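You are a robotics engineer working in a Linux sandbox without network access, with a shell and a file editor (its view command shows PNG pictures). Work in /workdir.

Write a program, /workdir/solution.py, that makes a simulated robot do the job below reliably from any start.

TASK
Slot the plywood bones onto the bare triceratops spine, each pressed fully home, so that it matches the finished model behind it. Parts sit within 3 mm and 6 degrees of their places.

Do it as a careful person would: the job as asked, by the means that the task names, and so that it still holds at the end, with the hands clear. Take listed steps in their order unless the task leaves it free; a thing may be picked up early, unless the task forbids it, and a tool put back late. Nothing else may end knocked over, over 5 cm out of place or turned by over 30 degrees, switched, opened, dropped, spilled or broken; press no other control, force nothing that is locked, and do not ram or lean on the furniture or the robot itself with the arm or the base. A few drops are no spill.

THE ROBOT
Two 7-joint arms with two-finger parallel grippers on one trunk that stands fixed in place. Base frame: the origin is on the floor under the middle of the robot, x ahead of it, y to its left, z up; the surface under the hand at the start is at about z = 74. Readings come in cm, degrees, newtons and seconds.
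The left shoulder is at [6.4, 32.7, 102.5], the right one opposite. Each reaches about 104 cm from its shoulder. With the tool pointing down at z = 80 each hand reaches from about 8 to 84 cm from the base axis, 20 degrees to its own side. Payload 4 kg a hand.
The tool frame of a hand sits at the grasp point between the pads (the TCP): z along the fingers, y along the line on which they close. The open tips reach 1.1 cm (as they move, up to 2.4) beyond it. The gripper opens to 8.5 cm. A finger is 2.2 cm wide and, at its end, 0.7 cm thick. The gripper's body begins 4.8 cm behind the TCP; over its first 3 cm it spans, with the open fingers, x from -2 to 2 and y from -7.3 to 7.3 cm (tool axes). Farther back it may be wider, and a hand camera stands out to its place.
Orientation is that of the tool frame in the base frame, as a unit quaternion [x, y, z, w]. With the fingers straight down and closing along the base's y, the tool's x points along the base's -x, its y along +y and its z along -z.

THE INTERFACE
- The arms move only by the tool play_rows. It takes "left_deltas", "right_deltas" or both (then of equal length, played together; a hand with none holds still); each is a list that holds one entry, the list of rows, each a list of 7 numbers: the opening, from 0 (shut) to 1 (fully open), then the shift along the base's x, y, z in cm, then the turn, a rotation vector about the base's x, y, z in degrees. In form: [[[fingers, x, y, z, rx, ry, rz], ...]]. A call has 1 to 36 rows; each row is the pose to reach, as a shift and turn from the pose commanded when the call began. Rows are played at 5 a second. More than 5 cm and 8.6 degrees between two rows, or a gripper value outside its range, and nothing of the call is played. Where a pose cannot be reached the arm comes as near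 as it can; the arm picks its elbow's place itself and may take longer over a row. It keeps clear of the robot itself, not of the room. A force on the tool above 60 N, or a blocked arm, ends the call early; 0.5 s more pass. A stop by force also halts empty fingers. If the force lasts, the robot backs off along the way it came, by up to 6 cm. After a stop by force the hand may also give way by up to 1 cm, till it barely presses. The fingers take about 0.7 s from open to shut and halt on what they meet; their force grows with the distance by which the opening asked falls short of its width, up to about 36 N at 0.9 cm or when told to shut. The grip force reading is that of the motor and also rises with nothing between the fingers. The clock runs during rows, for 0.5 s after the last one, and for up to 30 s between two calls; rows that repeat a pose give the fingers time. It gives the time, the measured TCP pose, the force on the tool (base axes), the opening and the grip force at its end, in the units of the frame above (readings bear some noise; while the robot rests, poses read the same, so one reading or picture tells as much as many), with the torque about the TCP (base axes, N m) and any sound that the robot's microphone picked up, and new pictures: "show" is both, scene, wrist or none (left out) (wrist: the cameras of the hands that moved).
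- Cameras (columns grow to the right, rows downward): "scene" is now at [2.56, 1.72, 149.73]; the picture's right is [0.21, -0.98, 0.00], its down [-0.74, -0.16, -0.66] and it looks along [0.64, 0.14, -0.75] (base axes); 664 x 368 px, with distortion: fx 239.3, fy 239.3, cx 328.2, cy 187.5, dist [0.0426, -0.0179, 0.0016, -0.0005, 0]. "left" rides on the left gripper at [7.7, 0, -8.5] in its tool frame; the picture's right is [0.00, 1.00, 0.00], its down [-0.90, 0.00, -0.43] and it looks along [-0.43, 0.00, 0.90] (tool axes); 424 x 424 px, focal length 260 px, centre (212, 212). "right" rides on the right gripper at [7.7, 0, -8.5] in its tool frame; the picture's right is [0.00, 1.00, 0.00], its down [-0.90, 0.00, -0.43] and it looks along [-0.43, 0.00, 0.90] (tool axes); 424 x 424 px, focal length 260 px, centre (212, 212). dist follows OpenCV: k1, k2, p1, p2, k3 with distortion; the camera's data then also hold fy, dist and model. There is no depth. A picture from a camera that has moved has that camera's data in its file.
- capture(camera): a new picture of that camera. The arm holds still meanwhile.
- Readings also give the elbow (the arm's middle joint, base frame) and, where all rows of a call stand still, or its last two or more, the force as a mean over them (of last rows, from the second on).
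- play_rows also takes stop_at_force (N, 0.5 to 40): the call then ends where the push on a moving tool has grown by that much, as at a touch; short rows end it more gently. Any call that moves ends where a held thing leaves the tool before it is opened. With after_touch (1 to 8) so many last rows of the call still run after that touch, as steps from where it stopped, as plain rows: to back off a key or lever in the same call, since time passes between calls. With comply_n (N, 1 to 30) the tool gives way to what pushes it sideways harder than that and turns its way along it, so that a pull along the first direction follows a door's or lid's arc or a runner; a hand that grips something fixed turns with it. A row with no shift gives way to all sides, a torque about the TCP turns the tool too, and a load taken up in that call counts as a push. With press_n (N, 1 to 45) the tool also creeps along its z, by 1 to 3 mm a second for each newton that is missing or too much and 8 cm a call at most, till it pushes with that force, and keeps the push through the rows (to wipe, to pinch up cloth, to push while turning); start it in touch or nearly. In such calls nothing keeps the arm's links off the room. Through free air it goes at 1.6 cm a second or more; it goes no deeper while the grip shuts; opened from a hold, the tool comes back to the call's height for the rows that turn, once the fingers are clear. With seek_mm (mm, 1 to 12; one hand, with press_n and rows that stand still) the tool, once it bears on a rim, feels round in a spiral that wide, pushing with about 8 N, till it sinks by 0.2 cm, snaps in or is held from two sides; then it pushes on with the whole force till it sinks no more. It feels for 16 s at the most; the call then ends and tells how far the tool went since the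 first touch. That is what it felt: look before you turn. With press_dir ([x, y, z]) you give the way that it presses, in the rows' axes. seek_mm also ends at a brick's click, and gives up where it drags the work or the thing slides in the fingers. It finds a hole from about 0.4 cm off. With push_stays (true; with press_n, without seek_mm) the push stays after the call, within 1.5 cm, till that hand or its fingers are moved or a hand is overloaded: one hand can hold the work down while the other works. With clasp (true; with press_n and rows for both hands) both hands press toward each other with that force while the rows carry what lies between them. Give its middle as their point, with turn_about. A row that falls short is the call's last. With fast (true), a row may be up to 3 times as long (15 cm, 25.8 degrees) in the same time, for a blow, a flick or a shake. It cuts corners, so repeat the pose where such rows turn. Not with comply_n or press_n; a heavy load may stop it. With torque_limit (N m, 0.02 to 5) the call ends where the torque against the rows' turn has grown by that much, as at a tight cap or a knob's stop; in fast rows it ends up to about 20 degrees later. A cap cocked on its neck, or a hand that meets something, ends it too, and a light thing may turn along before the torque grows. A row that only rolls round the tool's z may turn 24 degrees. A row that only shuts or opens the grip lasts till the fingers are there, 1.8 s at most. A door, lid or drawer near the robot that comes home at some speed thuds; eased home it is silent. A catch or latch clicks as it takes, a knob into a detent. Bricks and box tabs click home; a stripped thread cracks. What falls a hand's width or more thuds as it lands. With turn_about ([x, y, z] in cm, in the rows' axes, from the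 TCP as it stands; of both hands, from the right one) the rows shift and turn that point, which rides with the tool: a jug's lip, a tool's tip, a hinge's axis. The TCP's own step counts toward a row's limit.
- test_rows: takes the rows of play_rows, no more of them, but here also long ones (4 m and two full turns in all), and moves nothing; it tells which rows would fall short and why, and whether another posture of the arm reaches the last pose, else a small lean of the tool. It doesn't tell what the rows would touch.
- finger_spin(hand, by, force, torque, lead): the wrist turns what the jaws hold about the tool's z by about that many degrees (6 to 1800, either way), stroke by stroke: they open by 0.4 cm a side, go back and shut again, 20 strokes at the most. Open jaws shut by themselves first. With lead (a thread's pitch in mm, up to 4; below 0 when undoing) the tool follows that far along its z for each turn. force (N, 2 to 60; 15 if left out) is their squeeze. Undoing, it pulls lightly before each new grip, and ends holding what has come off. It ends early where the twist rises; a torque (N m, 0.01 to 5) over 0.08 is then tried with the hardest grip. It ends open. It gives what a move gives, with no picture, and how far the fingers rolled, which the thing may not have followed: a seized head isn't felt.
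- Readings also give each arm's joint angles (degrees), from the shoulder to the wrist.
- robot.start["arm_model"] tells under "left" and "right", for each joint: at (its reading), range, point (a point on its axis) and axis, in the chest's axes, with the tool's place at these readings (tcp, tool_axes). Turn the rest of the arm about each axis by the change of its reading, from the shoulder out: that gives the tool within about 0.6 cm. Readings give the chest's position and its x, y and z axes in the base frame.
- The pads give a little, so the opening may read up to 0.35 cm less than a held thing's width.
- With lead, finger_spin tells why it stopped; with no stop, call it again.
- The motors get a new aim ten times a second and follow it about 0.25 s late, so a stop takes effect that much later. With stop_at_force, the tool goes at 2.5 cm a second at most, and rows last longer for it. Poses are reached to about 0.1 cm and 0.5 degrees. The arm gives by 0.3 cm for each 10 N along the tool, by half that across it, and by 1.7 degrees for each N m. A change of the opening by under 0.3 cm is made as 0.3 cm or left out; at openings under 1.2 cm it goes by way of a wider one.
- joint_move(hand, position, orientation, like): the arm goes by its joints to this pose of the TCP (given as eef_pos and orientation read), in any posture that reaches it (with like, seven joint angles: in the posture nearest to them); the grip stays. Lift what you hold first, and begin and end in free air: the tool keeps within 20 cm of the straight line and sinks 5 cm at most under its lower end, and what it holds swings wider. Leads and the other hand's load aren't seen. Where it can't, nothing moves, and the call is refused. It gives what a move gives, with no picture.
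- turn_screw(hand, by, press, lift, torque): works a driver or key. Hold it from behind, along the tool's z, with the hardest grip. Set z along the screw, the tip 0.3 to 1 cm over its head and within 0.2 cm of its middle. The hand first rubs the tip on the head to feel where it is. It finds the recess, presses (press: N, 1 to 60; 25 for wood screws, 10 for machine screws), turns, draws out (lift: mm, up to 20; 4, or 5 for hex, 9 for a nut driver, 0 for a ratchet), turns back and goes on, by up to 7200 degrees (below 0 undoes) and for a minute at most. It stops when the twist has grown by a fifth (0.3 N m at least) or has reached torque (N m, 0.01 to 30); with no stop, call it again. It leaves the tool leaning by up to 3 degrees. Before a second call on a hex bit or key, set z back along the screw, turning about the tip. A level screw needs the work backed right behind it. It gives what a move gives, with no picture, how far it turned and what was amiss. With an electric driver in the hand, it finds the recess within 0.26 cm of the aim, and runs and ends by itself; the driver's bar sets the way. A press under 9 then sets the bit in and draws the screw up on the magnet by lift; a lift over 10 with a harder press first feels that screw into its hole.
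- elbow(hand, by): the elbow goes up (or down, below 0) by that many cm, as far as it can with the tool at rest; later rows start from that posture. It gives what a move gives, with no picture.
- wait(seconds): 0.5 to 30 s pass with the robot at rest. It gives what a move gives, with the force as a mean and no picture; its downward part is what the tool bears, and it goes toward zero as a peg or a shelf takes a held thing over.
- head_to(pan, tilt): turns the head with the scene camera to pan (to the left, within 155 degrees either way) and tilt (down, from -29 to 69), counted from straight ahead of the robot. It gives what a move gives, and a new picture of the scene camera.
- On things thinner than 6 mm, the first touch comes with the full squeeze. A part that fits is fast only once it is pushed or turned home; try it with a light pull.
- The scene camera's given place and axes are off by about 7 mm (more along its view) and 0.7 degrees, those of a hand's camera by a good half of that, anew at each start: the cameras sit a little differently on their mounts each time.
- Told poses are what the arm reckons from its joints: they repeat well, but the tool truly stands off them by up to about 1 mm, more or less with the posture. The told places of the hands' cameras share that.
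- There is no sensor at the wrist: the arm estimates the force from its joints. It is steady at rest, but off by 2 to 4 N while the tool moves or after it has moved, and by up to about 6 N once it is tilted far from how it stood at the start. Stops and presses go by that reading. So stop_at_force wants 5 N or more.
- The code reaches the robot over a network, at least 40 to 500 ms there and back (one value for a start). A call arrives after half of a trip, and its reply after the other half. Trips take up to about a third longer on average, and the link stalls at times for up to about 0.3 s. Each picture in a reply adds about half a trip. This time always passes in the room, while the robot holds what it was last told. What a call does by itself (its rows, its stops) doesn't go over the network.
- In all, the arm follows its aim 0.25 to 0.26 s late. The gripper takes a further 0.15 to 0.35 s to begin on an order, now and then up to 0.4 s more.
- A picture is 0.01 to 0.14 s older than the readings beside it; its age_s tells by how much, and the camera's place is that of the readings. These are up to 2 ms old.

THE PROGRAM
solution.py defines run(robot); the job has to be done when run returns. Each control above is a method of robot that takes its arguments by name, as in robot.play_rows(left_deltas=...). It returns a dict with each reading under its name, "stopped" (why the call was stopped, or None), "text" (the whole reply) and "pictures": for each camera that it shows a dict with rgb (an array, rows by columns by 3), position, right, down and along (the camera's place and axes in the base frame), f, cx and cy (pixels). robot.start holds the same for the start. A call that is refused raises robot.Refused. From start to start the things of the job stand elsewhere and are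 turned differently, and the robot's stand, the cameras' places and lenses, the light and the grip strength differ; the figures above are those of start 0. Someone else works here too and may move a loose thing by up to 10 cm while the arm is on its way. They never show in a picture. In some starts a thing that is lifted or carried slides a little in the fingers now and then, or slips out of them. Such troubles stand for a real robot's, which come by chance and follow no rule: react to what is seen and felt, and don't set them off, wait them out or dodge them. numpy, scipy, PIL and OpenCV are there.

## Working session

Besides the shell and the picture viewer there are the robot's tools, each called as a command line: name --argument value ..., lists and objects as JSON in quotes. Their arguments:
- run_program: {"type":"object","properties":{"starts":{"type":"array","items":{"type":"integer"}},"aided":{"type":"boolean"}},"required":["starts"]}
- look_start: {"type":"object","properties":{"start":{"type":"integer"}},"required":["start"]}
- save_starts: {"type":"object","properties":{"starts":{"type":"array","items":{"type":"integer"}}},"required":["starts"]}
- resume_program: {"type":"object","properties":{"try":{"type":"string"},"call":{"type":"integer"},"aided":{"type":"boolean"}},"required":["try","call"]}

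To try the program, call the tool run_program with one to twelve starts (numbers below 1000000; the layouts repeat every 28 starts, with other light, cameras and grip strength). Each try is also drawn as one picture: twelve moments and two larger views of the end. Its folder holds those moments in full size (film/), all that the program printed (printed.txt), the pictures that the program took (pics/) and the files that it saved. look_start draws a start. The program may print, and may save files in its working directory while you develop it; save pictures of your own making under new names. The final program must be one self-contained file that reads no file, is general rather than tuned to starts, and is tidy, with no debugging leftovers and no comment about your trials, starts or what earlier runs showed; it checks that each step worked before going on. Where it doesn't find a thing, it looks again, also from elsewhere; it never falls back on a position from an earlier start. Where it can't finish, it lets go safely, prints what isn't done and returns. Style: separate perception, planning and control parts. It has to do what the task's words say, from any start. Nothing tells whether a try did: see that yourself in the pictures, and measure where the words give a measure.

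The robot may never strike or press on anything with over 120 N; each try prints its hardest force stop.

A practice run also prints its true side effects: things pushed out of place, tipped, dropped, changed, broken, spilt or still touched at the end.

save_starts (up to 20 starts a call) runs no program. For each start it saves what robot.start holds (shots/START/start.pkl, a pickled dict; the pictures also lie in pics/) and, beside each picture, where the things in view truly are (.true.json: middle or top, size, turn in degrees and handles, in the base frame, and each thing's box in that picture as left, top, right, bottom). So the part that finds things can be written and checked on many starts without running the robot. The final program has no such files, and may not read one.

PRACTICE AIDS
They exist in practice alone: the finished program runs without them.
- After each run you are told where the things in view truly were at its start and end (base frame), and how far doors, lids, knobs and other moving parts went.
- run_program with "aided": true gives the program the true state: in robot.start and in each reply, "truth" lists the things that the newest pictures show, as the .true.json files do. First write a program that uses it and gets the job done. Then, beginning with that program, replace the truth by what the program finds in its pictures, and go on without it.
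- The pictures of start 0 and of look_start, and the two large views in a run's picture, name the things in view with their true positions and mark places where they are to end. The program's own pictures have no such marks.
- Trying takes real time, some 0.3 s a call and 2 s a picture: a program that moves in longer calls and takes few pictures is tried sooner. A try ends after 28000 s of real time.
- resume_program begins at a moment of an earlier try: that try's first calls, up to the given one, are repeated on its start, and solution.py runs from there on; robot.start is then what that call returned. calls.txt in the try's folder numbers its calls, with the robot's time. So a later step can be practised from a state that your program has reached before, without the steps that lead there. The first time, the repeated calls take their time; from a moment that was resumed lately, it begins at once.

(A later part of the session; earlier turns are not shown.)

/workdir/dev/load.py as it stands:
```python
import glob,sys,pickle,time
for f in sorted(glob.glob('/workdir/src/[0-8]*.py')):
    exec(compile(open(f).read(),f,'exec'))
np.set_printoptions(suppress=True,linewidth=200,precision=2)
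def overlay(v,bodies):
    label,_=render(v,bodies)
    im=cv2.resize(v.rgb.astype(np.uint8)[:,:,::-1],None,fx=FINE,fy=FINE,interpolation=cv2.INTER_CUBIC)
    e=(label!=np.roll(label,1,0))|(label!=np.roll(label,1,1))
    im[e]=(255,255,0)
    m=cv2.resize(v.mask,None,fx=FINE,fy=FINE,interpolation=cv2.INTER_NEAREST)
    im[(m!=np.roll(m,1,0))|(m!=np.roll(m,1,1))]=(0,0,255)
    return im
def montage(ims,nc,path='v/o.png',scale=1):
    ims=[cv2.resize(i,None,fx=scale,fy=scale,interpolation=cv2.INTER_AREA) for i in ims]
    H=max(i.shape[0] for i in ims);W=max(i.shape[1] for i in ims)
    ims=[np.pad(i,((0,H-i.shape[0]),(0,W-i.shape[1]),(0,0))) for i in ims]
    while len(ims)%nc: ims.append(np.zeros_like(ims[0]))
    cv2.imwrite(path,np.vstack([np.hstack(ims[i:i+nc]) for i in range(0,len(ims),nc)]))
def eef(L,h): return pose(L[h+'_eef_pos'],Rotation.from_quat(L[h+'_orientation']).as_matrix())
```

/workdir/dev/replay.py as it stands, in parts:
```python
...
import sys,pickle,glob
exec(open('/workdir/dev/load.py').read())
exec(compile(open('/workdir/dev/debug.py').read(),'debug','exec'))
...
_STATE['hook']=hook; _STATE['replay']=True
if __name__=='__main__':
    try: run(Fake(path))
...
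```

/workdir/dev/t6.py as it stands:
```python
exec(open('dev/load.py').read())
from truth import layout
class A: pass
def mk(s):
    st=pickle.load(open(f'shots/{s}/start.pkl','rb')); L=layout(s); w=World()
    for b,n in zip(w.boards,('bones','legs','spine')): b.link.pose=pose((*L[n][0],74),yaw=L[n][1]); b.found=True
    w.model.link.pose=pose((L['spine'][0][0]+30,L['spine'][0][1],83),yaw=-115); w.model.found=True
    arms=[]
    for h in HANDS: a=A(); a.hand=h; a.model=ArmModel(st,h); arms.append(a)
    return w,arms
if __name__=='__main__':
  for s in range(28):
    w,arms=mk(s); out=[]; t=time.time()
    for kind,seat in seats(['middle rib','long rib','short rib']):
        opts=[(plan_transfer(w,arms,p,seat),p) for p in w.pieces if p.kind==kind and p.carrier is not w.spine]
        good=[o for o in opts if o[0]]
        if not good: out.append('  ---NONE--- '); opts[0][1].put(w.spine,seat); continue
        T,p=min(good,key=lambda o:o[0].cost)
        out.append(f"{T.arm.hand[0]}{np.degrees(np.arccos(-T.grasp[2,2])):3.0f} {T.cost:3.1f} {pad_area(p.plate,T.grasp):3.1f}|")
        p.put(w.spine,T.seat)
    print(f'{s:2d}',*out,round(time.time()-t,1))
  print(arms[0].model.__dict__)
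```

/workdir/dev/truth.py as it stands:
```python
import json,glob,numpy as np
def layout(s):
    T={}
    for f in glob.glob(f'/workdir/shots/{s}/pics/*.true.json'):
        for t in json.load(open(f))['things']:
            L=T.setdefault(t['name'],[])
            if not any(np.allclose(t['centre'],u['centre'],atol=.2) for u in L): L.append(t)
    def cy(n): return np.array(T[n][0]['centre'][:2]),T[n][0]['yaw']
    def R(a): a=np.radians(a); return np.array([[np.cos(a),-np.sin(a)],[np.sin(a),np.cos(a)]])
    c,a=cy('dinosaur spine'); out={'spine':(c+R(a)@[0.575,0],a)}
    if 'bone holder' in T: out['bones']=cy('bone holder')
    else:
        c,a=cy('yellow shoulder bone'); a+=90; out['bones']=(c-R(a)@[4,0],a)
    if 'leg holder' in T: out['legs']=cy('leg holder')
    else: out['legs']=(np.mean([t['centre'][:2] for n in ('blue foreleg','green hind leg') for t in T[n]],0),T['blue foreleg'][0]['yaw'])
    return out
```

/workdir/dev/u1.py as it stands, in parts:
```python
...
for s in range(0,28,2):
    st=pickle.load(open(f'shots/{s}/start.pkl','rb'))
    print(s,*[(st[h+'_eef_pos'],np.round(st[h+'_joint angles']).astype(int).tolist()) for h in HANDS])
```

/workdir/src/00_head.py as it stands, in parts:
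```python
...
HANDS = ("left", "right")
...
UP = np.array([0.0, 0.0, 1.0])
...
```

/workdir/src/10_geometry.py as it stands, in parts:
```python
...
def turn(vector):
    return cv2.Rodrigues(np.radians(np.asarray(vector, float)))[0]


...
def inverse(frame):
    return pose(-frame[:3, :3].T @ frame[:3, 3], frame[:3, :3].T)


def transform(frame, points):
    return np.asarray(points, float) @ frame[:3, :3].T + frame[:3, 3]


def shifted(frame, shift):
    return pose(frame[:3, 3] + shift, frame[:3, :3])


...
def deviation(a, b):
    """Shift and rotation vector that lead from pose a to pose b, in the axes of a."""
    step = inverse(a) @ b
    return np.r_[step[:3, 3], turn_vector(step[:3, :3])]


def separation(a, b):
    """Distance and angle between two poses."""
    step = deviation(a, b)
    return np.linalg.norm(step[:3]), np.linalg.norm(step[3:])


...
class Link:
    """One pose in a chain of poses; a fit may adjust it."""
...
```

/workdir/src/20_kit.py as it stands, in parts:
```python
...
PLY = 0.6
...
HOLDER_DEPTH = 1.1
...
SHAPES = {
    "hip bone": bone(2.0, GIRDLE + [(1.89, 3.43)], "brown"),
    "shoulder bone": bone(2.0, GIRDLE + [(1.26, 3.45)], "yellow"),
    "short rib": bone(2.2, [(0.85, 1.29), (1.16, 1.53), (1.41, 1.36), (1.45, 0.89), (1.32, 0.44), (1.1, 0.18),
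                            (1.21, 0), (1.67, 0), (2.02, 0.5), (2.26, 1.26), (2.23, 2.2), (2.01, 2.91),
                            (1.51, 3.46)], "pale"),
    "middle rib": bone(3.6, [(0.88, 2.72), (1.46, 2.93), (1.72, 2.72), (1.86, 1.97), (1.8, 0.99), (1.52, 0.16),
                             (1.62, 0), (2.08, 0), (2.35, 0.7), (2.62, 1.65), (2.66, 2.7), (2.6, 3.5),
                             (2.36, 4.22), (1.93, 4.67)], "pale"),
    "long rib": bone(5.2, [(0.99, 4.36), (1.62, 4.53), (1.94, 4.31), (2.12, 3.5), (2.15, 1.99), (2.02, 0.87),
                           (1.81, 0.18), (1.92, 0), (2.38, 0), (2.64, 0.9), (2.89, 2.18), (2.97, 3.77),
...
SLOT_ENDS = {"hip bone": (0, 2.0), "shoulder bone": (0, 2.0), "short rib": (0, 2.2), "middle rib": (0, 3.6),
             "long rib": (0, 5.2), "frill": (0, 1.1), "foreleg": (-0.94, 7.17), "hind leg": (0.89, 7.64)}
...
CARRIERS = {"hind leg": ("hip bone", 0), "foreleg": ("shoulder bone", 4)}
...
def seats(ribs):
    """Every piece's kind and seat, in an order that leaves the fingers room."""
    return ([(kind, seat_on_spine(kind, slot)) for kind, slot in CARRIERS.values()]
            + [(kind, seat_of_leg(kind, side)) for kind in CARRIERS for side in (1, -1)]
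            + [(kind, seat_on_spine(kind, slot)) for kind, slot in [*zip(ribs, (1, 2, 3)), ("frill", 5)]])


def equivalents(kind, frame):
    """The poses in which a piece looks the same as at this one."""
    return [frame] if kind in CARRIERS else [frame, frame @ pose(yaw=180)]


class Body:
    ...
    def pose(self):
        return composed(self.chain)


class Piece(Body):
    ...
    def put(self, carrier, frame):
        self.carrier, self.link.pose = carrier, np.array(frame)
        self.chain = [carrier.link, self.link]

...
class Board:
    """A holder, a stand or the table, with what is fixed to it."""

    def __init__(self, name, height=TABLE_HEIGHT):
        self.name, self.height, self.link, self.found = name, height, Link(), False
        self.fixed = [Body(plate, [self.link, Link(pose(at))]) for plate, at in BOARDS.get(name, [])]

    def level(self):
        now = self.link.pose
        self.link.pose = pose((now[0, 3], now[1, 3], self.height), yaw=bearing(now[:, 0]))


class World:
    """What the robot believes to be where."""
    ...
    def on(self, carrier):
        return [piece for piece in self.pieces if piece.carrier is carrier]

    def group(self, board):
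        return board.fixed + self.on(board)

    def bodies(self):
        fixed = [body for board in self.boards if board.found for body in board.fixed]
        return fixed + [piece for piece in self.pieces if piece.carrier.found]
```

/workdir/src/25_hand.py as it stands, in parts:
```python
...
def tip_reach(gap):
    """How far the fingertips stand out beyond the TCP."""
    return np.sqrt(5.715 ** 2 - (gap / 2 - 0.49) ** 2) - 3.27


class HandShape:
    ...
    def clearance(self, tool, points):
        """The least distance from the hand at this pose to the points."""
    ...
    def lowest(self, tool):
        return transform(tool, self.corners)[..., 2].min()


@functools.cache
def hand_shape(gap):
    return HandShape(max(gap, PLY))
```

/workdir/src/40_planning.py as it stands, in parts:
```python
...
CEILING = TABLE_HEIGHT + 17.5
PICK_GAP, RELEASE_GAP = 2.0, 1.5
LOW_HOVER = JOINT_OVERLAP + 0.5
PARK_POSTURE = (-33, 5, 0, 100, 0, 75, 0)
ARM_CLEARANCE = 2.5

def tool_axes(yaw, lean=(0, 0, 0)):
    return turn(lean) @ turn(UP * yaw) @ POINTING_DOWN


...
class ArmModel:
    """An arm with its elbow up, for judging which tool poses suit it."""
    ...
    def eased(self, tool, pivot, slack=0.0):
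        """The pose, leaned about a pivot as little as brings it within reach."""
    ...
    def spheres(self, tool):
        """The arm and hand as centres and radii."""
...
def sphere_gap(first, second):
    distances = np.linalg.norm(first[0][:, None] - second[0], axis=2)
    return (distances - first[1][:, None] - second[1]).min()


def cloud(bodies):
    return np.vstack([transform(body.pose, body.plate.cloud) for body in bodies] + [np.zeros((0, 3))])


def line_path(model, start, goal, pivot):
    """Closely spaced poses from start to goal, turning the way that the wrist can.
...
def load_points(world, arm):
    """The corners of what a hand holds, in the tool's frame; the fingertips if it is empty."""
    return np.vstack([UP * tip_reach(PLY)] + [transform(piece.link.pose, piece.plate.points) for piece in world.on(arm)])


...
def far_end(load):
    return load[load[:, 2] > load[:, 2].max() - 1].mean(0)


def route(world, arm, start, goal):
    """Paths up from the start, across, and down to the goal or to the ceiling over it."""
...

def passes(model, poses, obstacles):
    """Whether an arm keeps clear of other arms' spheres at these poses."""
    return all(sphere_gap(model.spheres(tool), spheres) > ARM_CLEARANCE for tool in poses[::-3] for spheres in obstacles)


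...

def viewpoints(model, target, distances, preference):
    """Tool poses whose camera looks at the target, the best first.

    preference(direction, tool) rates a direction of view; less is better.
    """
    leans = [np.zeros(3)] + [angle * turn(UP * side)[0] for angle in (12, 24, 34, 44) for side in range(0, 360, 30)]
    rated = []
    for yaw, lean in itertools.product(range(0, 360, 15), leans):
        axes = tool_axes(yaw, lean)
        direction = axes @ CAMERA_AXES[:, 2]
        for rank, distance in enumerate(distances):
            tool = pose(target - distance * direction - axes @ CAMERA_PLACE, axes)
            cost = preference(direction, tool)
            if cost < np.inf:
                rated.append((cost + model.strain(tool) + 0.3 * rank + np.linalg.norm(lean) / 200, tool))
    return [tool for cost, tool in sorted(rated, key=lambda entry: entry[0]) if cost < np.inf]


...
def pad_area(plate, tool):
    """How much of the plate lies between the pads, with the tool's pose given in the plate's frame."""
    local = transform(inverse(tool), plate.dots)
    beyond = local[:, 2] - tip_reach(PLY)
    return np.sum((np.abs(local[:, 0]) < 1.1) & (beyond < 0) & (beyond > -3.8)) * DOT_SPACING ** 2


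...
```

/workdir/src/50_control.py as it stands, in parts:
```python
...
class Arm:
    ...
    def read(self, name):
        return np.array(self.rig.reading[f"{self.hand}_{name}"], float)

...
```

View /workdir/v/o.png

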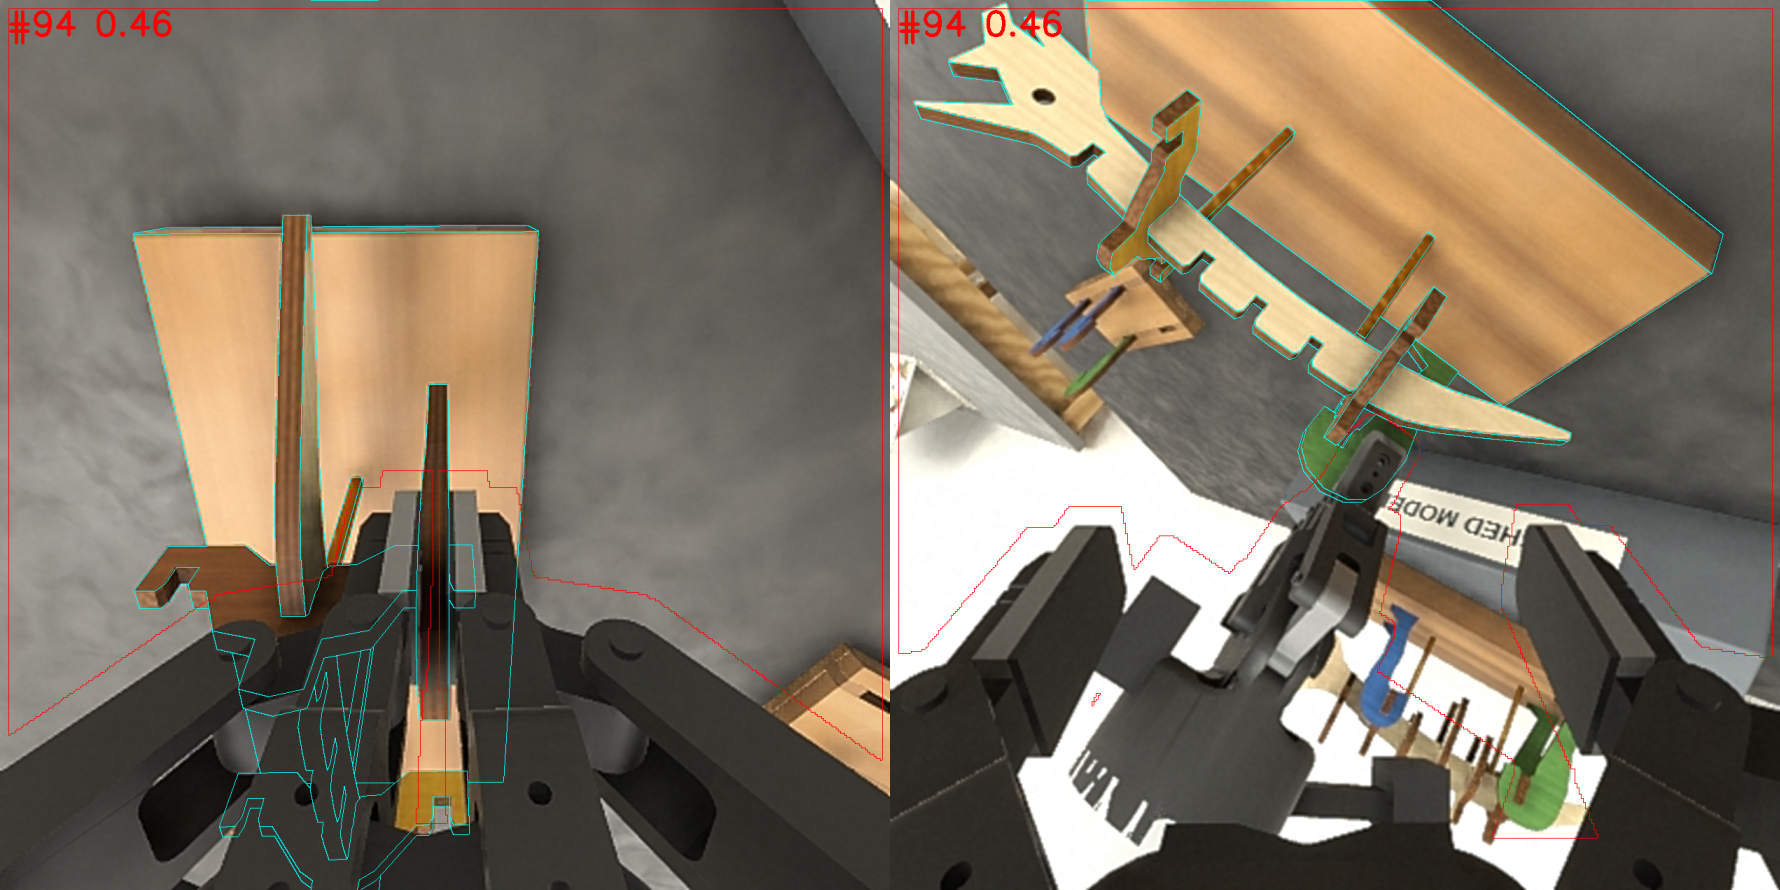

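```bash
cd /workdir && python3 dev/t6.py
```

```text
 0 l 10 0.7 2.5| l  0 0.0 2.4|   ---NONE---    ---NONE---  r  5 0.1 4.7| r  5 0.3 4.7| l  5 0.3 2.4| l  0 0.1 2.5| l  0 0.0 2.0| l  0 0.0 4.8| 6.4
 1 l  0 0.0 2.4| l  0 0.1 2.4| r  0 0.0 7.1| r  0 0.1 7.1| r  0 0.0 4.1| r  0 0.0 4.1| l  0 0.0 2.3| l  0 0.0 2.5| l  0 0.0 2.0| r  0 0.1 4.8| 0.7
 2 l 10 0.4 2.5| l  0 0.0 2.4| r  0 0.0 7.1| r  5 0.1 5.7| r  0 0.0 4.1| r  0 0.0 4.1| l  5 0.1 2.4| l  0 0.0 2.5| l  0 0.0 2.0| l  0 0.0 4.8| 0.7
 3 l  0 0.0 2.4| l 15 0.9 2.1| r  0 0.0 7.1| r  0 0.0 7.1| r  0 0.0 4.1| r  0 0.0 4.1| l  0 0.0 2.3| l  0 0.1 2.5| l  5 0.4 2.1| r 10 0.4 5.0| 0.7
 4 r  0 0.0 2.4| r  0 0.2 2.4| r  0 0.0 7.1| r  0 0.0 7.1| r  5 0.1 2.7| r  0 0.1 4.1| l 10 0.4 2.4| l 10 0.7 2.5| r 10 0.7 2.1| r 15 1.7 5.0| 0.8
 5 l  0 0.0 2.4| l  0 0.0 2.4| r  0 0.0 7.1| l  0 0.4 7.1| r  0 0.0 4.1| l  0 0.0 4.1| l  0 0.0 2.3| l  0 0.0 2.5| l  0 0.0 2.0| l  0 0.0 4.8| 0.7
 6 l  0 0.0 2.4| l  0 0.0 2.4| r 10 0.7 4.2| r  5 0.3 5.7| r  0 0.1 4.1| r  0 0.2 4.1| l  0 0.0 2.3| l  0 0.0 2.5| l  0 0.0 2.0| l  0 0.0 4.8| 0.8
 7 l  0 0.0 2.4| l  5 0.1 2.1| r  0 0.0 7.1| r  0 0.0 7.1| r  5 0.1 2.7| r  5 0.3 2.7| l  0 0.0 2.3| l  0 0.1 2.5| l  5 0.1 2.1| l  5 0.4 4.9| 0.8
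 8 l  0 0.0 2.4| l  0 0.0 2.4| r  0 0.0 7.1| r  0 0.0 7.1| r  0 0.0 4.1| r  0 0.0 4.1| l  0 0.0 2.3| l  0 0.0 2.5| l  0 0.0 2.0| l  0 0.0 4.8| 0.7
 9 l  5 0.2 2.5| l 15 0.7 2.1| l 30 3.0 5.3|   ---NONE---  r 15 1.5 3.7| r  0 0.2 4.1| l 10 0.4 2.4| l 10 0.4 2.5| l 10 0.5 2.1| l 15 0.9 5.0| 0.5
10   ---NONE---  l 10 0.4 2.1| r 20 2.0 1.6| r 15 1.7 1.8| r  0 0.3 4.1| r  0 0.5 4.1| l 15 0.8 2.4|   ---NONE---  l 10 0.5 2.1| l 10 0.4 5.0| 1.0
11 l  0 0.0 2.4| l  0 0.0 2.4| l 10 0.5 6.8| r 15 1.1 2.6| l  5 0.1 2.7| r  0 0.0 4.1| l  0 0.0 2.3| l  0 0.0 2.5| l  0 0.0 2.0| l  0 0.0 4.8| 0.8
12 l  0 0.0 2.4| l  0 0.0 2.4| r  0 0.0 7.1| r  0 0.0 7.1| r  0 0.0 4.1| r  0 0.0 4.1| l  0 0.0 2.3| l  0 0.0 2.5| l  0 0.0 2.0| l  0 0.0 4.8| 0.8
13 l  0 0.0 2.4| l  5 0.1 2.1| l 15 0.9 6.4| r  5 0.2 5.7| r  0 0.0 4.1| r  0 0.0 4.1| l  0 0.0 2.3| l  0 0.1 2.5| l  5 0.1 2.1| l  5 0.3 5.0| 0.8
14 l  5 0.3 2.5| r 30 2.8 1.9| l 40 4.9 4.6| r  0 0.3 7.1|   ---NONE---  r  0 0.1 4.1| l 10 0.6 2.4| l 15 1.1 2.5| l 20 1.8 2.2| r 25 2.0 5.1| 4.1
15 l  0 0.0 2.4| l 15 0.9 2.1| r  0 0.0 7.1| r  0 0.0 7.1| r  0 0.0 4.1| r  0 0.0 4.1| l  0 0.0 2.3| l  5 0.2 2.4| l 10 0.4 2.1| r 10 0.4 5.0| 0.7
16 r 15 1.1 2.5| l  0 0.0 2.4| r  0 0.1 7.1| r  0 0.1 7.1| r  0 0.1 4.1| r  0 0.2 4.1| r 25 2.1 2.1| l 10 1.4 2.5| l  5 0.3 2.1| l  0 0.0 4.8| 0.8
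17 l  0 0.0 2.4| l  0 0.0 2.4| r  0 0.1 7.1| r  0 0.1 7.1| r  0 0.1 4.1| r  0 0.3 4.1| l  0 0.0 2.3| l  0 0.0 2.5| l  0 0.0 2.0| l  0 0.1 4.8| 0.8
18 l 10 0.6 2.5| l  5 0.1 2.1| r  0 0.0 7.1| r  0 0.0 7.1| r  0 0.0 4.1| r  0 0.0 4.1| l 10 0.4 2.4| l 10 0.4 2.5| l  5 0.2 2.1| r  0 0.0 4.8| 0.7
19 l 10 0.5 2.5| l 10 0.4 2.1| r 20 1.3 1.6| r 15 0.8 2.6| r  0 0.0 4.1| r  0 0.0 4.1| l 10 0.4 2.4| l 10 0.4 2.5| l 10 0.4 2.1| l  5 0.4 4.9| 1.1
20 l  0 0.0 2.4| l  5 0.2 2.1| r 20 1.3 1.6| r 10 0.4 4.2| r  0 0.0 4.1| r  0 0.0 4.1| l  0 0.1 2.3| l  5 0.1 2.4| l  5 0.1 2.1| l 10 0.4 5.0| 1.0
21 l 15 1.1 2.5| l  0 0.0 2.4| r  0 0.0 7.1| r  0 0.0 7.1| r  0 0.1 4.1| r  0 0.2 4.1| l 10 0.4 2.4| l  5 0.7 2.4| l  0 0.0 2.0| l  0 0.0 4.8| 0.7
22 l  0 0.0 2.4| l  0 0.0 2.4| r 10 0.4 4.2| r  5 0.2 5.7| r  0 0.0 4.1| r  0 0.0 4.1| l  0 0.0 2.3| l  0 0.0 2.5| l  0 0.0 2.0| l  0 0.0 4.8| 1.0
23 l 10 0.7 2.5| l  5 0.2 2.1| r  0 0.1 7.1| r  0 1.0 7.1| r 10 0.7 1.6|   ---NONE---  l 10 0.4 2.4| l 10 0.7 2.5| l  5 0.3 2.1| l  5 0.1 4.9| 1.1
24   ---NONE---  l  0 0.0 2.4| r  0 0.0 7.1| r  5 0.2 5.7| r  0 0.0 4.1| r  0 0.0 4.1| l  0 1.0 2.3| l  0 0.1 2.5| l  0 0.0 2.0| l  0 0.0 4.8| 0.8
25 l  0 0.0 2.4| l  0 0.0 2.4| r  0 0.0 7.1| r  0 0.0 7.1| r  0 0.0 4.1| r  0 0.0 4.1| l  0 0.0 2.3| l  0 0.0 2.5| l  0 0.0 2.0| l  0 0.0 4.8| 0.8
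26 l 15 0.9 2.5| l  0 0.1 2.4| r 20 1.9 1.6|   ---NONE---  r  0 0.1 4.1| r  0 0.2 4.1| l 10 0.6 2.4| l 10 0.4 2.5| l  5 0.2 2.1| l  0 0.0 4.8| 1.6
27 l  0 0.1 2.4| l 10 0.4 2.1| r  0 0.0 7.1| r  0 0.0 7.1|   ---NONE---    ---NONE---  l  5 0.1 2.4| l  5 0.2 2.4| l  5 0.3 2.1| l 15 0.8 5.0| 6.5
{'upper': np.float64(42.080976699691746), 'fore': np.float64(31.439966603035696), 'hand': np.float64(30.950032310160836), 'shoulder': array([  6.  ,  33.  , 102.49]), 'reach': np.float64(72.92094330272745), 'park': array([[  0.84,   0.54,   0.  ,  35.35],
       [  0.54,  -0.84,   0.  ,  52.06],
       [  0.  ,   0.  ,  -1.  , 104.99],
       [  0.  ,   0.  ,   0.  ,   1.  ]])}
```

```bash
cd /workdir && python3 - <<'E'
p='/workdir/src/40_planning.py'; s=open(p).read()
a=s.index('def passes(model'); b=s.index('def viewpoints(')
s=s[:a]+'''def descent(world, arm, goal):
    """Paths to the point over a goal at the tool's present height, and straight down from there."""
    pivot = far_end(load_points(world, arm))
    above = shifted(goal, UP * (transform(arm.aim, pivot) - transform(goal, pivot))[2])
    above = arm.model.eased(above, transform(above, pivot))
    return [line_path(arm.model, a, b, pivot) for a, b in ((arm.aim, above), (above, goal))]


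def arm_gap(model, legs, spheres):
    """How near an arm comes to the other's spheres along these paths."""
    return min([sphere_gap(model.spheres(tool), spheres) for tool in sum(legs, [])[::-2]], default=np.inf)


def vantage(world, arm, target, distances, preference, obstacles=()):
    """The best viewpoint that an arm can get to and away from, or None.

    obstacles are the other arm's spheres as it stands, and as it is going to stand.
    """
    things = cloud([body for body in world.bodies() if body not in world.on(arm)])
    model, shape = arm.model, hand_shape(arm.gap)
    free = (tool for tool in viewpoints(model, target, distances, preference, arm.aim)
            if shape.lowest(tool) >= CEILING and shape.clearance(tool, things) > 2.5
            and all(arm_gap(model, [[tool]], spheres) > ARM_CLEARANCE + 1.5 for spheres in obstacles))
    for tool in itertools.islice(free, 25):
        there_and_back = route(world, arm, arm.aim, tool) + route(world, arm, tool, model.park)
        if all(arm_gap(model, there_and_back, spheres) > ARM_CLEARANCE for spheres in obstacles[:1]):
            return tool
    return None


'''+s[b:]
s=s.replace("ARM_CLEARANCE = 2.5","ARM_CLEARANCE = 2.0\nMOST_SLIDE = 4.2")
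s=s.replace('''def viewpoints(model, target, distances, preference):
    """Tool poses whose camera looks at the target, the best first.
''','''def viewpoints(model, target, distances, preference, near):
    """Tool poses whose camera looks at the target, the best and nearest first.
''')
s=s.replace('''                rated.append((cost + model.strain(tool) + 0.3 * rank + np.linalg.norm(lean) / 200, tool))
''','''                way = np.linalg.norm(tool[:3, 3] - near[:3, 3]) / 150 + np.linalg.norm(axes - near[:3, :3]) / 8
                rated.append((cost + model.strain(tool) + 0.3 * rank + np.linalg.norm(lean) / 200 + way, tool))
''')
a=s.index('@functools.cache\ndef face_grasps')
s=s[:a]+'''def pinch(tip, tilt, camera_side):
    """The tool's pose, in a plate's frame, with the fingertips at that point of its faces."""
    axes = turn((0, tilt, 0)) @ tool_axes(90 - 90 * camera_side)
    return pose(np.asarray(tip) - tip_reach(PLY) * axes[:, 2], axes)


@functools.cache
def face_grasps(kind, tilt, camera_side):
    """Ways to pinch a piece from above, as (weakness, tool in the piece's frame); the firmest first."""
    plate, grasps = SHAPES[kind], []
    if kind in CARRIERS:
        x, z = SLOT_ENDS[kind]
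        for aside, above in itertools.product(np.arange(1.5, 3.7, 0.25), np.arange(-1.6, 1.0, 0.35)):
            tool = pinch((x - np.sign(x) * aside, 0, z + above), tilt, camera_side)
            grasps.append((pad_area(plate, tool), 0.3 * (aside - 1.5), tool))
    else:
        along = turn((0, tilt, 0)) @ -UP
        for depth in (1.8, 1.3, 0.8) if kind == "frill" else (0.9, 0.7, 0.5, 0.3):
            tool = pinch(UP * (plate.high[2] - 0.8) + depth * along, tilt, camera_side)
            grasps.append((pad_area(plate, tool), 0, tool))
    ample = 5.0 if kind in CARRIERS else 2.5
    rated = [(lever + 3 * max(1 - area / ample, 0) ** 2 - area / 100, tool) for area, lever, tool in grasps if area > 1.2]
    return sorted(rated, key=lambda entry: entry[0])


def surroundings(bodies, frame):
    """Bodies as seen from a frame, in a form that can be a key."""
    return tuple((body.plate, tuple(np.round(inverse(frame) @ body.pose, 2).ravel())) for body in bodies)


@functools.lru_cache(64)
def surrounding_cloud(around):
    return np.vstack([transform(np.reshape(frame, (4, 4)), plate.cloud) for plate, frame in around])


@functools.cache
def fitting_grasp(kind, tilt, camera_side, at_start, at_seat):
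    """The firmest grasp that leaves the fingers room in both surroundings, or None."""
    for weakness, tool in face_grasps(kind, tilt, camera_side):
        if (hand_shape(RELEASE_GAP).clearance(tool, surrounding_cloud(at_seat)) > 0.22
                and hand_shape(PICK_GAP).clearance(tool, surrounding_cloud(at_start)) > 0.3):
            return weakness, tool
    return None


class Transfer:
    """A way to take a piece to its seat: which arm, and the tool in the piece's frame."""

    def __init__(self, piece, arm, grasp, seat, cost):
        self.piece, self.arm, self.grasp, self.seat, self.cost = piece, arm, grasp, seat, cost


def work_strain(model, tool, rise):
    """The strain of working at a pose and straight above it."""
    strain = model.strain(tool)
    return max(strain, model.strain(shifted(tool, UP * rise))) if strain < np.inf else strain


def has_room(world, tool, board):
    """Whether a hand at work on one board keeps clear of what stands on the others."""
    others = cloud([body for body in world.bodies() if body.chain[0] is not board.link and body.chain[0] in
                    [each.link for each in world.boards]])
    return hand_shape(PICK_GAP).clearance(tool, others) > 0.8


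def plan_transfer(world, arms, piece, seat):
    """The easiest way to take a piece from where it stands to its seat, or None."""
    start, spine, best = piece.pose, world.spine.link.pose, None
    at_start = surroundings([body for body in world.group(piece.carrier) if body is not piece], start)
    ends = [(end, surroundings(world.group(world.spine), spine @ end)) for end in equivalents(piece.kind, seat)]
    for tilt, side in itertools.product(sorted(range(-45, 46, 5), key=abs), (1, -1)):
        leaning = (tilt / 22) ** 2 + abs(tilt) / 60 + 0.3 * (tilt * side > 0)
        for end, at_seat in ends:
            fitting = (best is None or leaning < best.cost) and fitting_grasp(piece.kind, tilt, side, at_start, at_seat)
            for arm in arms if fitting else ():
                weakness, grasp = fitting
                pick, place = start @ grasp, spine @ end @ grasp
                cost = (leaning + weakness + work_strain(arm.model, pick, HOLDER_DEPTH + 0.4)
                        + work_strain(arm.model, place, LOW_HOVER))
                if (cost < (best.cost if best else np.inf)
                        and has_room(world, pick, piece.carrier) and has_room(world, place, world.spine)):
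                    best = Transfer(piece, arm, grasp, end, cost)
    return best


def plan_step(world, arms, kind, seat):
    """The easiest transfer of any piece of that kind from a holder, or None."""
    plans = [plan_transfer(world, arms, piece, seat) for piece in world.pieces
             if piece.kind == kind and piece.carrier in world.holders]
    return min(filter(None, plans), key=lambda plan: plan.cost, default=None)


def outlook(world, arms, steps, chosen=None):
    """What the steps (or the chosen ones among them) would cost, done one after another."""
    before = [(piece, piece.carrier, piece.link.pose) for piece in world.pieces]
    costs = {}
    for index, (kind, seat) in enumerate(steps):
        stock = [piece for piece in world.pieces if piece.kind == kind and piece.carrier in world.holders]
        plan = None
        if stock and (chosen is None or index in chosen):
            plan = plan_step(world, arms, kind, seat)
            costs[index] = plan.cost if plan else IMPOSSIBLE
        if stock:
            (plan.piece if plan else stock[0]).put(world.spine, plan.seat if plan else seat)
    for piece, carrier, frame in before:
        piece.put(carrier, frame)
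    return costs


def slide_goals(world, board):
    """Poses near a board's own place to which it can be slid without touching another."""
    others = cKDTree(cloud([body for each in world.boards if each is not board for body in each.fixed[:2]])[:, :2])
    footprint = transform(board.fixed[0].chain[1].pose, board.fixed[0].plate.cloud)
    for direction, angle in itertools.product(range(90, 271, 30), (0, -20, 20)):
        goal = shifted(board.origin @ pose(yaw=angle), MOST_SLIDE * turn(UP * direction)[:, 0])
        points = transform(goal, footprint)
        if others.query(points[:, :2])[0].min() > 3 and points[:, 0].min() > NEAREST_STANDING:
            yield goal


def handles(world, board):
    """Tool poses, in a board's frame, that pinch something by which it can be slid."""
    for tilt, side in itertools.product((0, -10, 10, -20, 20, -30, 30), (1, -1)):
        if board is world.spine:
            yield from (pinch((x, 0, z), tilt, side) for x, z in ((0, 10.4), (-2.8, 10.5), (-12.8, 8.6), (11.3, 8.2)))
        else:
            yield from (piece.link.pose @ tool for piece in world.on(board) for _, tool in face_grasps(piece.kind, tilt, side)[:1])


def plan_handle(world, arms, board, goal):
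    """The arm and handle with which to slide a board to that pose, or None."""
    options = [(work_strain(arm.model, board.link.pose @ handle, 2) + work_strain(arm.model, goal @ handle, 2)
                + np.linalg.norm(handle[:2, 3]) / 6 + 6 * (1 + handle[2, 2]), arm, handle)
               for handle in handles(world, board) for arm in arms]
    own = transform(inverse(board.link.pose), cloud(world.group(board)))
    for cost, arm, handle in sorted(options, key=lambda option: option[0]):
        if (cost < np.inf and hand_shape(PICK_GAP).clearance(handle, own) > 0.35
                and all(has_room(world, place @ handle, board) for place in (board.link.pose, goal))):
            return arm, handle
    return None


def plan_slide(world, arms, steps):
    """Where a step is out of easy reach: (board, goal, arm, handle) of a slide that helps, or None."""
    costs = outlook(world, arms, steps)
    hard = [index for index, cost in costs.items() if cost > AWKWARD]
    if not hard:
        return None

    def cost_with(board, goal, chosen=None):
        was, board.link.pose = board.link.pose, goal
        total = sum(outlook(world, arms, steps, chosen).values())
        board.link.pose = was
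        return total + separation(board.origin, goal)[1] / 40

    kinds = {steps[index][0] for index in hard}
    boards = [world.spine] + [board for board in world.holders if any(piece.kind in kinds for piece in world.on(board))]
    slides = sorted(((board, goal) for board in boards for goal in slide_goals(world, board)),
                    key=lambda slide: cost_with(*slide, hard))
    for total, board, goal in sorted(((cost_with(*slide), *slide) for slide in slides[:5]), key=lambda entry: entry[0]):
        handle = total < sum(costs.values()) - 2 and plan_handle(world, arms, board, goal)
        if handle:
            return board, goal, *handle
    return None
'''
s=s.replace("MOST_SLIDE = 4.2","MOST_SLIDE = 4.2\nNEAREST_STANDING = 34\nAWKWARD, IMPOSSIBLE = 3.2, 30")
open(p,'w').write(s)
p='/workdir/src/25_hand.py'; s=open(p).read()
open(p,'w').write(s)
p='/workdir/src/20_kit.py'; s=open(p).read()
s=s.replace('''        self.name, self.height, self.link, self.found = name, height, Link(), False
''','''        self.name, self.height, self.link = name, height, Link()
        self.found, self.origin = False, None
''')
s=s.replace('''    """A holder, a stand or the table, with what is fixed to it."""''','''    """A holder, a stand or the table, with what is fixed to it. origin is where it belongs."""''')
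open(p,'w').write(s)
E
cat > dev/t6.py <<'E'
exec(open('dev/load.py').read())
from truth import layout
class A: pass
def mk(s):
    st=pickle.load(open(f'shots/{s}/start.pkl','rb')); L=layout(s); w=World()
    for b,n in zip(w.boards,('bones','legs','spine')): b.origin=b.link.pose=pose((*L[n][0],74),yaw=L[n][1]); b.found=True
    w.model.link.pose=pose((max(90,L['spine'][0][0]+26),L['spine'][0][1],83),yaw=-115); w.model.found=True
    arms=[]
    for h in HANDS: a=A(); a.hand=h; a.model=ArmModel(st,h); arms.append(a)
    return w,arms
def table(w,arms,steps):
    before=[(p,p.carrier,p.link.pose) for p in w.pieces]; out=[]
    for kind,seat in steps:
        T=plan_step(w,arms,kind,seat)
        if not T: out.append('  ---NONE--- '); next(p for p in w.pieces if p.kind==kind and p.carrier is not w.spine).put(w.spine,seat); continue
        out.append(f"{T.arm.hand[0]}{np.degrees(np.arccos(-T.grasp[2,2])):3.0f} {T.cost:3.1f} {pad_area(T.piece.plate,T.grasp):3.1f}|")
        T.piece.put(w.spine,T.seat)
    for p,c,f in before: p.put(c,f)
    return ' '.join(out)
if __name__=='__main__':
  for s in (list(map(int,sys.argv[1:])) or range(28)):
    w,arms=mk(s); t=time.time(); steps=seats(['middle rib','long rib','short rib'])
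    print(f'{s:2d}',table(w,arms,steps),round(time.time()-t,1))
    for i in range(3):
        t=time.time(); sl=plan_slide(w,arms,steps)
        if not sl: break
        b,g,a,h=sl; print('   slide',b.name,g[:2,3]-b.origin[:2,3],round(deviation(b.origin,g)[5]),a.hand,h[:3,3],round(np.degrees(np.arccos(-h[2,2]))),round(time.time()-t,1))
        b.link.pose=g; print('  ',table(w,arms,steps))
E
python3 dev/t6.py
```

```text
 0 l 10 0.7 2.5| l  0 -0.0 2.4|   ---NONE---    ---NONE---  r  5 0.2 4.4| r  5 0.3 4.4| l  5 0.3 2.4| l  0 0.0 2.5| l  0 0.1 2.0| l  0 -0.0 4.8| 9.7
   slide spine [-4.2  0. ] 0 left [ 0.    0.   12.84] 0 13.7
   l  0 0.1 2.4| l  0 -0.0 2.4| r 20 3.0 1.7| l  5 1.7 7.0| r  0 0.2 4.1| r  5 0.2 4.4| l  0 0.0 2.3| l  0 -0.0 2.5| l  0 0.1 2.0| l  0 -0.0 4.8|
 1 l  0 -0.0 2.4| l  0 0.1 2.4| r  0 0.1 7.1| r  0 0.1 7.1| r  0 0.2 4.1| r  0 0.2 4.1| l  0 0.0 2.3| l  0 -0.0 2.5| l  0 0.1 2.0| r  0 0.0 4.8| 0.5
 2 l 10 0.4 2.5| l  0 -0.0 2.4| r  0 0.1 7.1| r  5 0.4 5.8| r  0 0.2 4.1| r  0 0.2 4.1| l  5 0.1 2.4| l  0 -0.0 2.5| l  0 0.1 2.0| l  0 -0.0 4.8| 0.1
 3 l  0 -0.0 2.4| l 15 1.0 2.1| r  0 0.1 7.1| r  0 0.1 7.1| r  0 0.2 4.1| r  0 0.2 4.1| l  0 0.0 2.3| l  0 0.0 2.5| l  5 0.4 2.1| r 10 0.4 5.0| 0.7
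 4 r  0 -0.0 2.4| r  0 0.1 2.4| r  0 0.1 7.1| r  0 0.1 7.1| r  0 0.8 4.1| r  0 0.5 4.1| l 10 0.4 2.4| l 10 0.7 2.5| r 10 0.7 2.1| r 15 1.6 5.0| 2.1
 5 l  0 -0.0 2.4| l  0 -0.0 2.4| r  0 0.1 7.1| l  0 0.4 7.1| r  0 0.2 4.1| l  0 0.3 4.1| l  0 0.0 2.3| l  0 -0.0 2.5| l  0 0.1 2.0| l  0 -0.0 4.8| 0.1
 6 l  0 -0.0 2.4| l  0 -0.0 2.4| r 10 1.4 4.7| r  5 0.6 5.8| r  0 0.3 4.1| r  0 0.4 4.1| l  0 0.0 2.3| l  0 -0.0 2.5| l  0 0.1 2.0| l  0 -0.0 4.8| 0.7
 7 l  0 -0.0 2.4| l  5 0.2 2.1| r  0 0.1 7.1| r  0 0.1 7.1| r  5 1.1 2.9| r  5 1.4 2.9| l  0 0.0 2.3| l  0 0.1 2.5| l  5 0.2 2.1| l  5 0.3 5.0| 2.6
 8 l  0 -0.0 2.4| l  0 -0.0 2.4| r  0 0.1 7.1| r  0 0.2 7.1| r  0 0.2 4.1| r  0 0.2 4.1| l  0 0.0 2.3| l  0 -0.0 2.5| l  0 0.1 2.0| l  0 -0.0 4.8| 0.1
 9 l  5 0.2 2.5| l 15 0.8 2.1| l 30 2.9 5.6| l 45 5.4 4.7| r 10 1.8 3.8| r  0 0.4 4.1| l 10 0.4 2.4| l 10 0.4 2.5| l 10 0.6 2.1| l 15 0.9 5.0| 2.8
   slide spine [-4.2  0. ] 0 right [ 0.84  0.   12.69] 20 8.7
   l  0 -0.0 2.4| l  5 0.4 2.1| l 30 2.5 5.6| r  5 1.7 5.8| r  5 0.5 4.4| r  0 0.4 4.1| l  0 0.1 2.3| l  5 0.1 2.4| l  5 0.2 2.1| l 10 0.4 5.0|
10   ---NONE---  l 10 0.4 2.1| r 20 4.0 1.7| r 20 3.4 1.7| r  0 0.6 4.1| r  0 0.7 4.1| l 15 0.7 2.4|   ---NONE---  l 10 0.5 2.1| l 10 0.3 5.0| 1.4
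   slide bone holder [-4.2  0. ] 0 left [4.   0.   6.75] 0 13.4
   l 15 0.8 2.5| l 10 0.4 2.1| r 20 4.0 1.7| r 20 3.4 1.7| r  0 0.6 4.1| r  0 0.7 4.1| l 15 0.7 2.4| l 10 0.7 2.5| l 10 0.5 2.1| l 10 0.3 5.0|
   slide spine [-4.2  0. ] 0 right [ 0.42  0.   12.8 ] 10 2.1
   l 10 0.4 2.5| l  5 0.2 2.1| r 15 2.7 3.0| r 10 1.8 4.7| r  0 0.6 4.1| r  0 0.7 4.1| l  5 0.4 2.4| l  5 0.3 2.4| l  5 0.2 2.1| l  5 0.1 5.0|
11 l  0 -0.0 2.4| l  0 -0.0 2.4| l 10 0.5 6.6| l 20 1.5 6.4| r  5 0.2 4.4| r  0 0.2 4.1| l  0 0.0 2.3| l  0 -0.0 2.5| l  0 0.1 2.0| l  0 -0.0 4.8| 0.8
12 l  0 -0.0 2.4| l  0 -0.0 2.4| r  0 0.1 7.1| r  0 0.1 7.1| r  0 0.2 4.1| r  0 0.2 4.1| l  0 0.0 2.3| l  0 -0.0 2.5| l  0 0.1 2.0| l  0 -0.0 4.8| 0.0
13 l  0 -0.0 2.4| l  5 0.2 2.1| l 15 0.8 6.1| r  5 0.6 5.8| r  0 0.2 4.1| r  0 0.2 4.1| l  0 0.0 2.3| l  0 0.1 2.5| l  5 0.2 2.1| l  5 0.2 5.0| 0.2
14 l  5 0.2 2.5| r 30 2.9 1.9| l 35 4.0 5.3| r  0 0.4 7.1|   ---NONE---  r  0 0.4 4.1| l 10 0.6 2.4| l 15 1.1 2.5| l 20 1.8 2.2| r 25 2.0 5.1| 7.1
   slide spine [-4.2  0. ] -20 left [-0.84  0.   12.69] 20 6.8
   l  0 0.1 2.4| l 15 0.8 2.1| r 20 3.7 1.7| r  0 0.3 7.1| r  5 0.4 4.4| r  0 0.2 4.1| l  5 0.1 2.4| l  5 0.4 2.4| l 10 0.5 2.1| l 20 1.2 5.1|
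   slide leg holder [-2.1   3.64] 20 right [3.39 2.5  9.18] 0 9.1
   l  0 0.1 2.4| l 15 0.8 2.1| l 15 0.8 6.1| r  0 0.3 7.1| r  5 0.4 4.4| r  0 0.2 4.1| l  5 0.1 2.4| l  5 0.4 2.4| l 10 0.5 2.1| l 20 1.2 5.1|
15 l  0 -0.0 2.4| l 15 0.9 2.1| r  0 0.1 7.1| r  0 0.1 7.1| r  0 0.2 4.1| r  0 0.2 4.1| l  0 0.0 2.3| l  5 0.1 2.4| l 10 0.5 2.1| r  5 0.3 4.9| 0.2
16 r 15 1.1 2.5| l  0 -0.0 2.4| r  0 0.1 7.1| r  0 0.2 7.1| r  0 0.3 4.1| r  0 0.4 4.1| r 25 2.1 2.1| l 10 1.4 2.5| l  5 0.4 2.1| l  0 -0.0 4.8| 0.3
17 l  0 -0.0 2.4| l  0 -0.0 2.4| r  0 0.2 7.1| r  0 0.2 7.1| r  0 0.3 4.1| r  0 0.5 4.1| l  0 0.0 2.3| l  0 -0.0 2.5| l  0 0.1 2.0| l  0 0.0 4.8| 0.2
18 l 10 0.6 2.5| l  5 0.2 2.1| r  0 0.1 7.1| r  0 0.1 7.1| r  0 0.2 4.1| r  0 0.2 4.1| l 10 0.4 2.4| l 10 0.3 2.5| l  5 0.3 2.1| r  0 -0.0 4.8| 0.1
19 l 10 0.4 2.5| l 10 0.4 2.1| r 20 3.0 1.7| r 10 1.8 4.7| r  0 0.2 4.1| r  0 0.2 4.1| l 10 0.4 2.4| l 10 0.4 2.5| l 10 0.4 2.1| l  5 0.3 4.9| 0.3
20 l  0 -0.0 2.4| l  5 0.2 2.1| r 20 3.1 1.7| r 10 1.0 4.7| r  0 0.2 4.1| r  0 0.2 4.1| l  0 0.1 2.3| l  5 0.1 2.4| l  5 0.2 2.1| l  5 0.3 4.9| 0.2
21 l 15 1.1 2.5| l  0 -0.0 2.4| r  0 0.1 7.1| r  0 0.1 7.1| r  0 0.3 4.1| r  0 0.5 4.1| l 10 0.4 2.4| l  5 0.7 2.4| l  0 0.1 2.0| l  0 -0.0 4.8| 0.3
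22 l  0 -0.0 2.4| l  0 -0.0 2.4| r 10 0.8 4.7| r  5 0.5 5.8| r  0 0.2 4.1| r  0 0.2 4.1| l  0 0.0 2.3| l  0 -0.0 2.5| l  0 0.1 2.0| l  0 -0.0 4.8| 0.1
23 l 10 0.6 2.5| l  5 0.2 2.1| r  0 0.1 7.1| r  0 1.0 7.1| r 10 2.6 1.5|   ---NONE---  l 10 0.4 2.4| l 10 0.7 2.5| l  5 0.4 2.1| l  5 0.1 4.9| 3.3
   slide spine [-3.64 -2.1 ] -20 right [-0.42  0.   12.8 ] 10 1.3
   l  5 0.1 2.5| l  5 0.2 2.1| r  0 0.1 7.1| r  0 0.4 7.1| r  5 1.3 2.9| r 10 2.9 1.5| l  5 0.1 2.4| l 10 0.7 2.5| l  5 0.2 2.1| l  5 0.1 4.9|
24   ---NONE---  l  0 -0.0 2.4| r  0 0.1 7.1| r  0 0.5 7.1| r  0 0.2 4.1| r  0 0.2 4.1| l  0 1.0 2.3| l  0 0.1 2.5| l  0 0.1 2.0| l  0 -0.0 4.8| 0.1
   slide spine [-3.64  2.1 ] 0 left [ 0.    0.   12.84] 0 1.1
   l  0 0.4 2.4| l  0 -0.0 2.4| r  0 0.1 7.1| r  0 0.1 7.1| r  0 0.2 4.1| r  0 0.2 4.1| l  0 0.0 2.3| l  0 -0.0 2.5| l  0 0.1 2.0| l  0 -0.0 4.8|
25 l  0 -0.0 2.4| l  0 -0.0 2.4| r  0 0.1 7.1| r  0 0.1 7.1| r  0 0.2 4.1| r  0 0.2 4.1| l  0 0.0 2.3| l  0 -0.0 2.5| l  0 0.1 2.0| l  0 -0.0 4.8| 0.1
26 l 15 0.9 2.5| l  0 0.1 2.4| r 20 3.9 1.7|   ---NONE---  r  0 0.3 4.1| r  0 0.4 4.1| l 10 0.6 2.4| l 10 0.4 2.5| l  5 0.2 2.1| l  0 -0.0 4.8| 0.1
   slide spine [-3.64 -2.1 ] 0 left [ 0.42  0.   12.8 ] 10 2.0
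   l 10 0.4 2.5| l  0 -0.0 2.4| r 15 2.6 3.0| r 15 2.8 3.0| r  0 0.3 4.1| r  0 0.4 4.1| l  5 0.3 2.4| l  5 0.1 2.4| l  0 0.1 2.0| l  0 -0.0 4.8|
27 l  0 0.1 2.4| l 10 0.5 2.1| r  0 0.1 7.1| r  0 0.1 7.1|   ---NONE---    ---NONE---  l  5 0.1 2.4| l  5 0.1 2.4| l  5 0.4 2.1| l 15 0.7 5.0| 9.1
   slide spine [-3.64 -2.1 ] 0 left [-0.42  0.   12.8 ] 10 1.7
   l  0 0.1 2.4| l  5 0.2 2.1| r  0 0.1 7.1| r  0 0.1 7.1| r 10 2.3 1.5| r 10 2.5 1.5| l  0 0.0 2.3| l  0 0.0 2.5| l  5 0.2 2.1| l 10 0.3 5.0|
```

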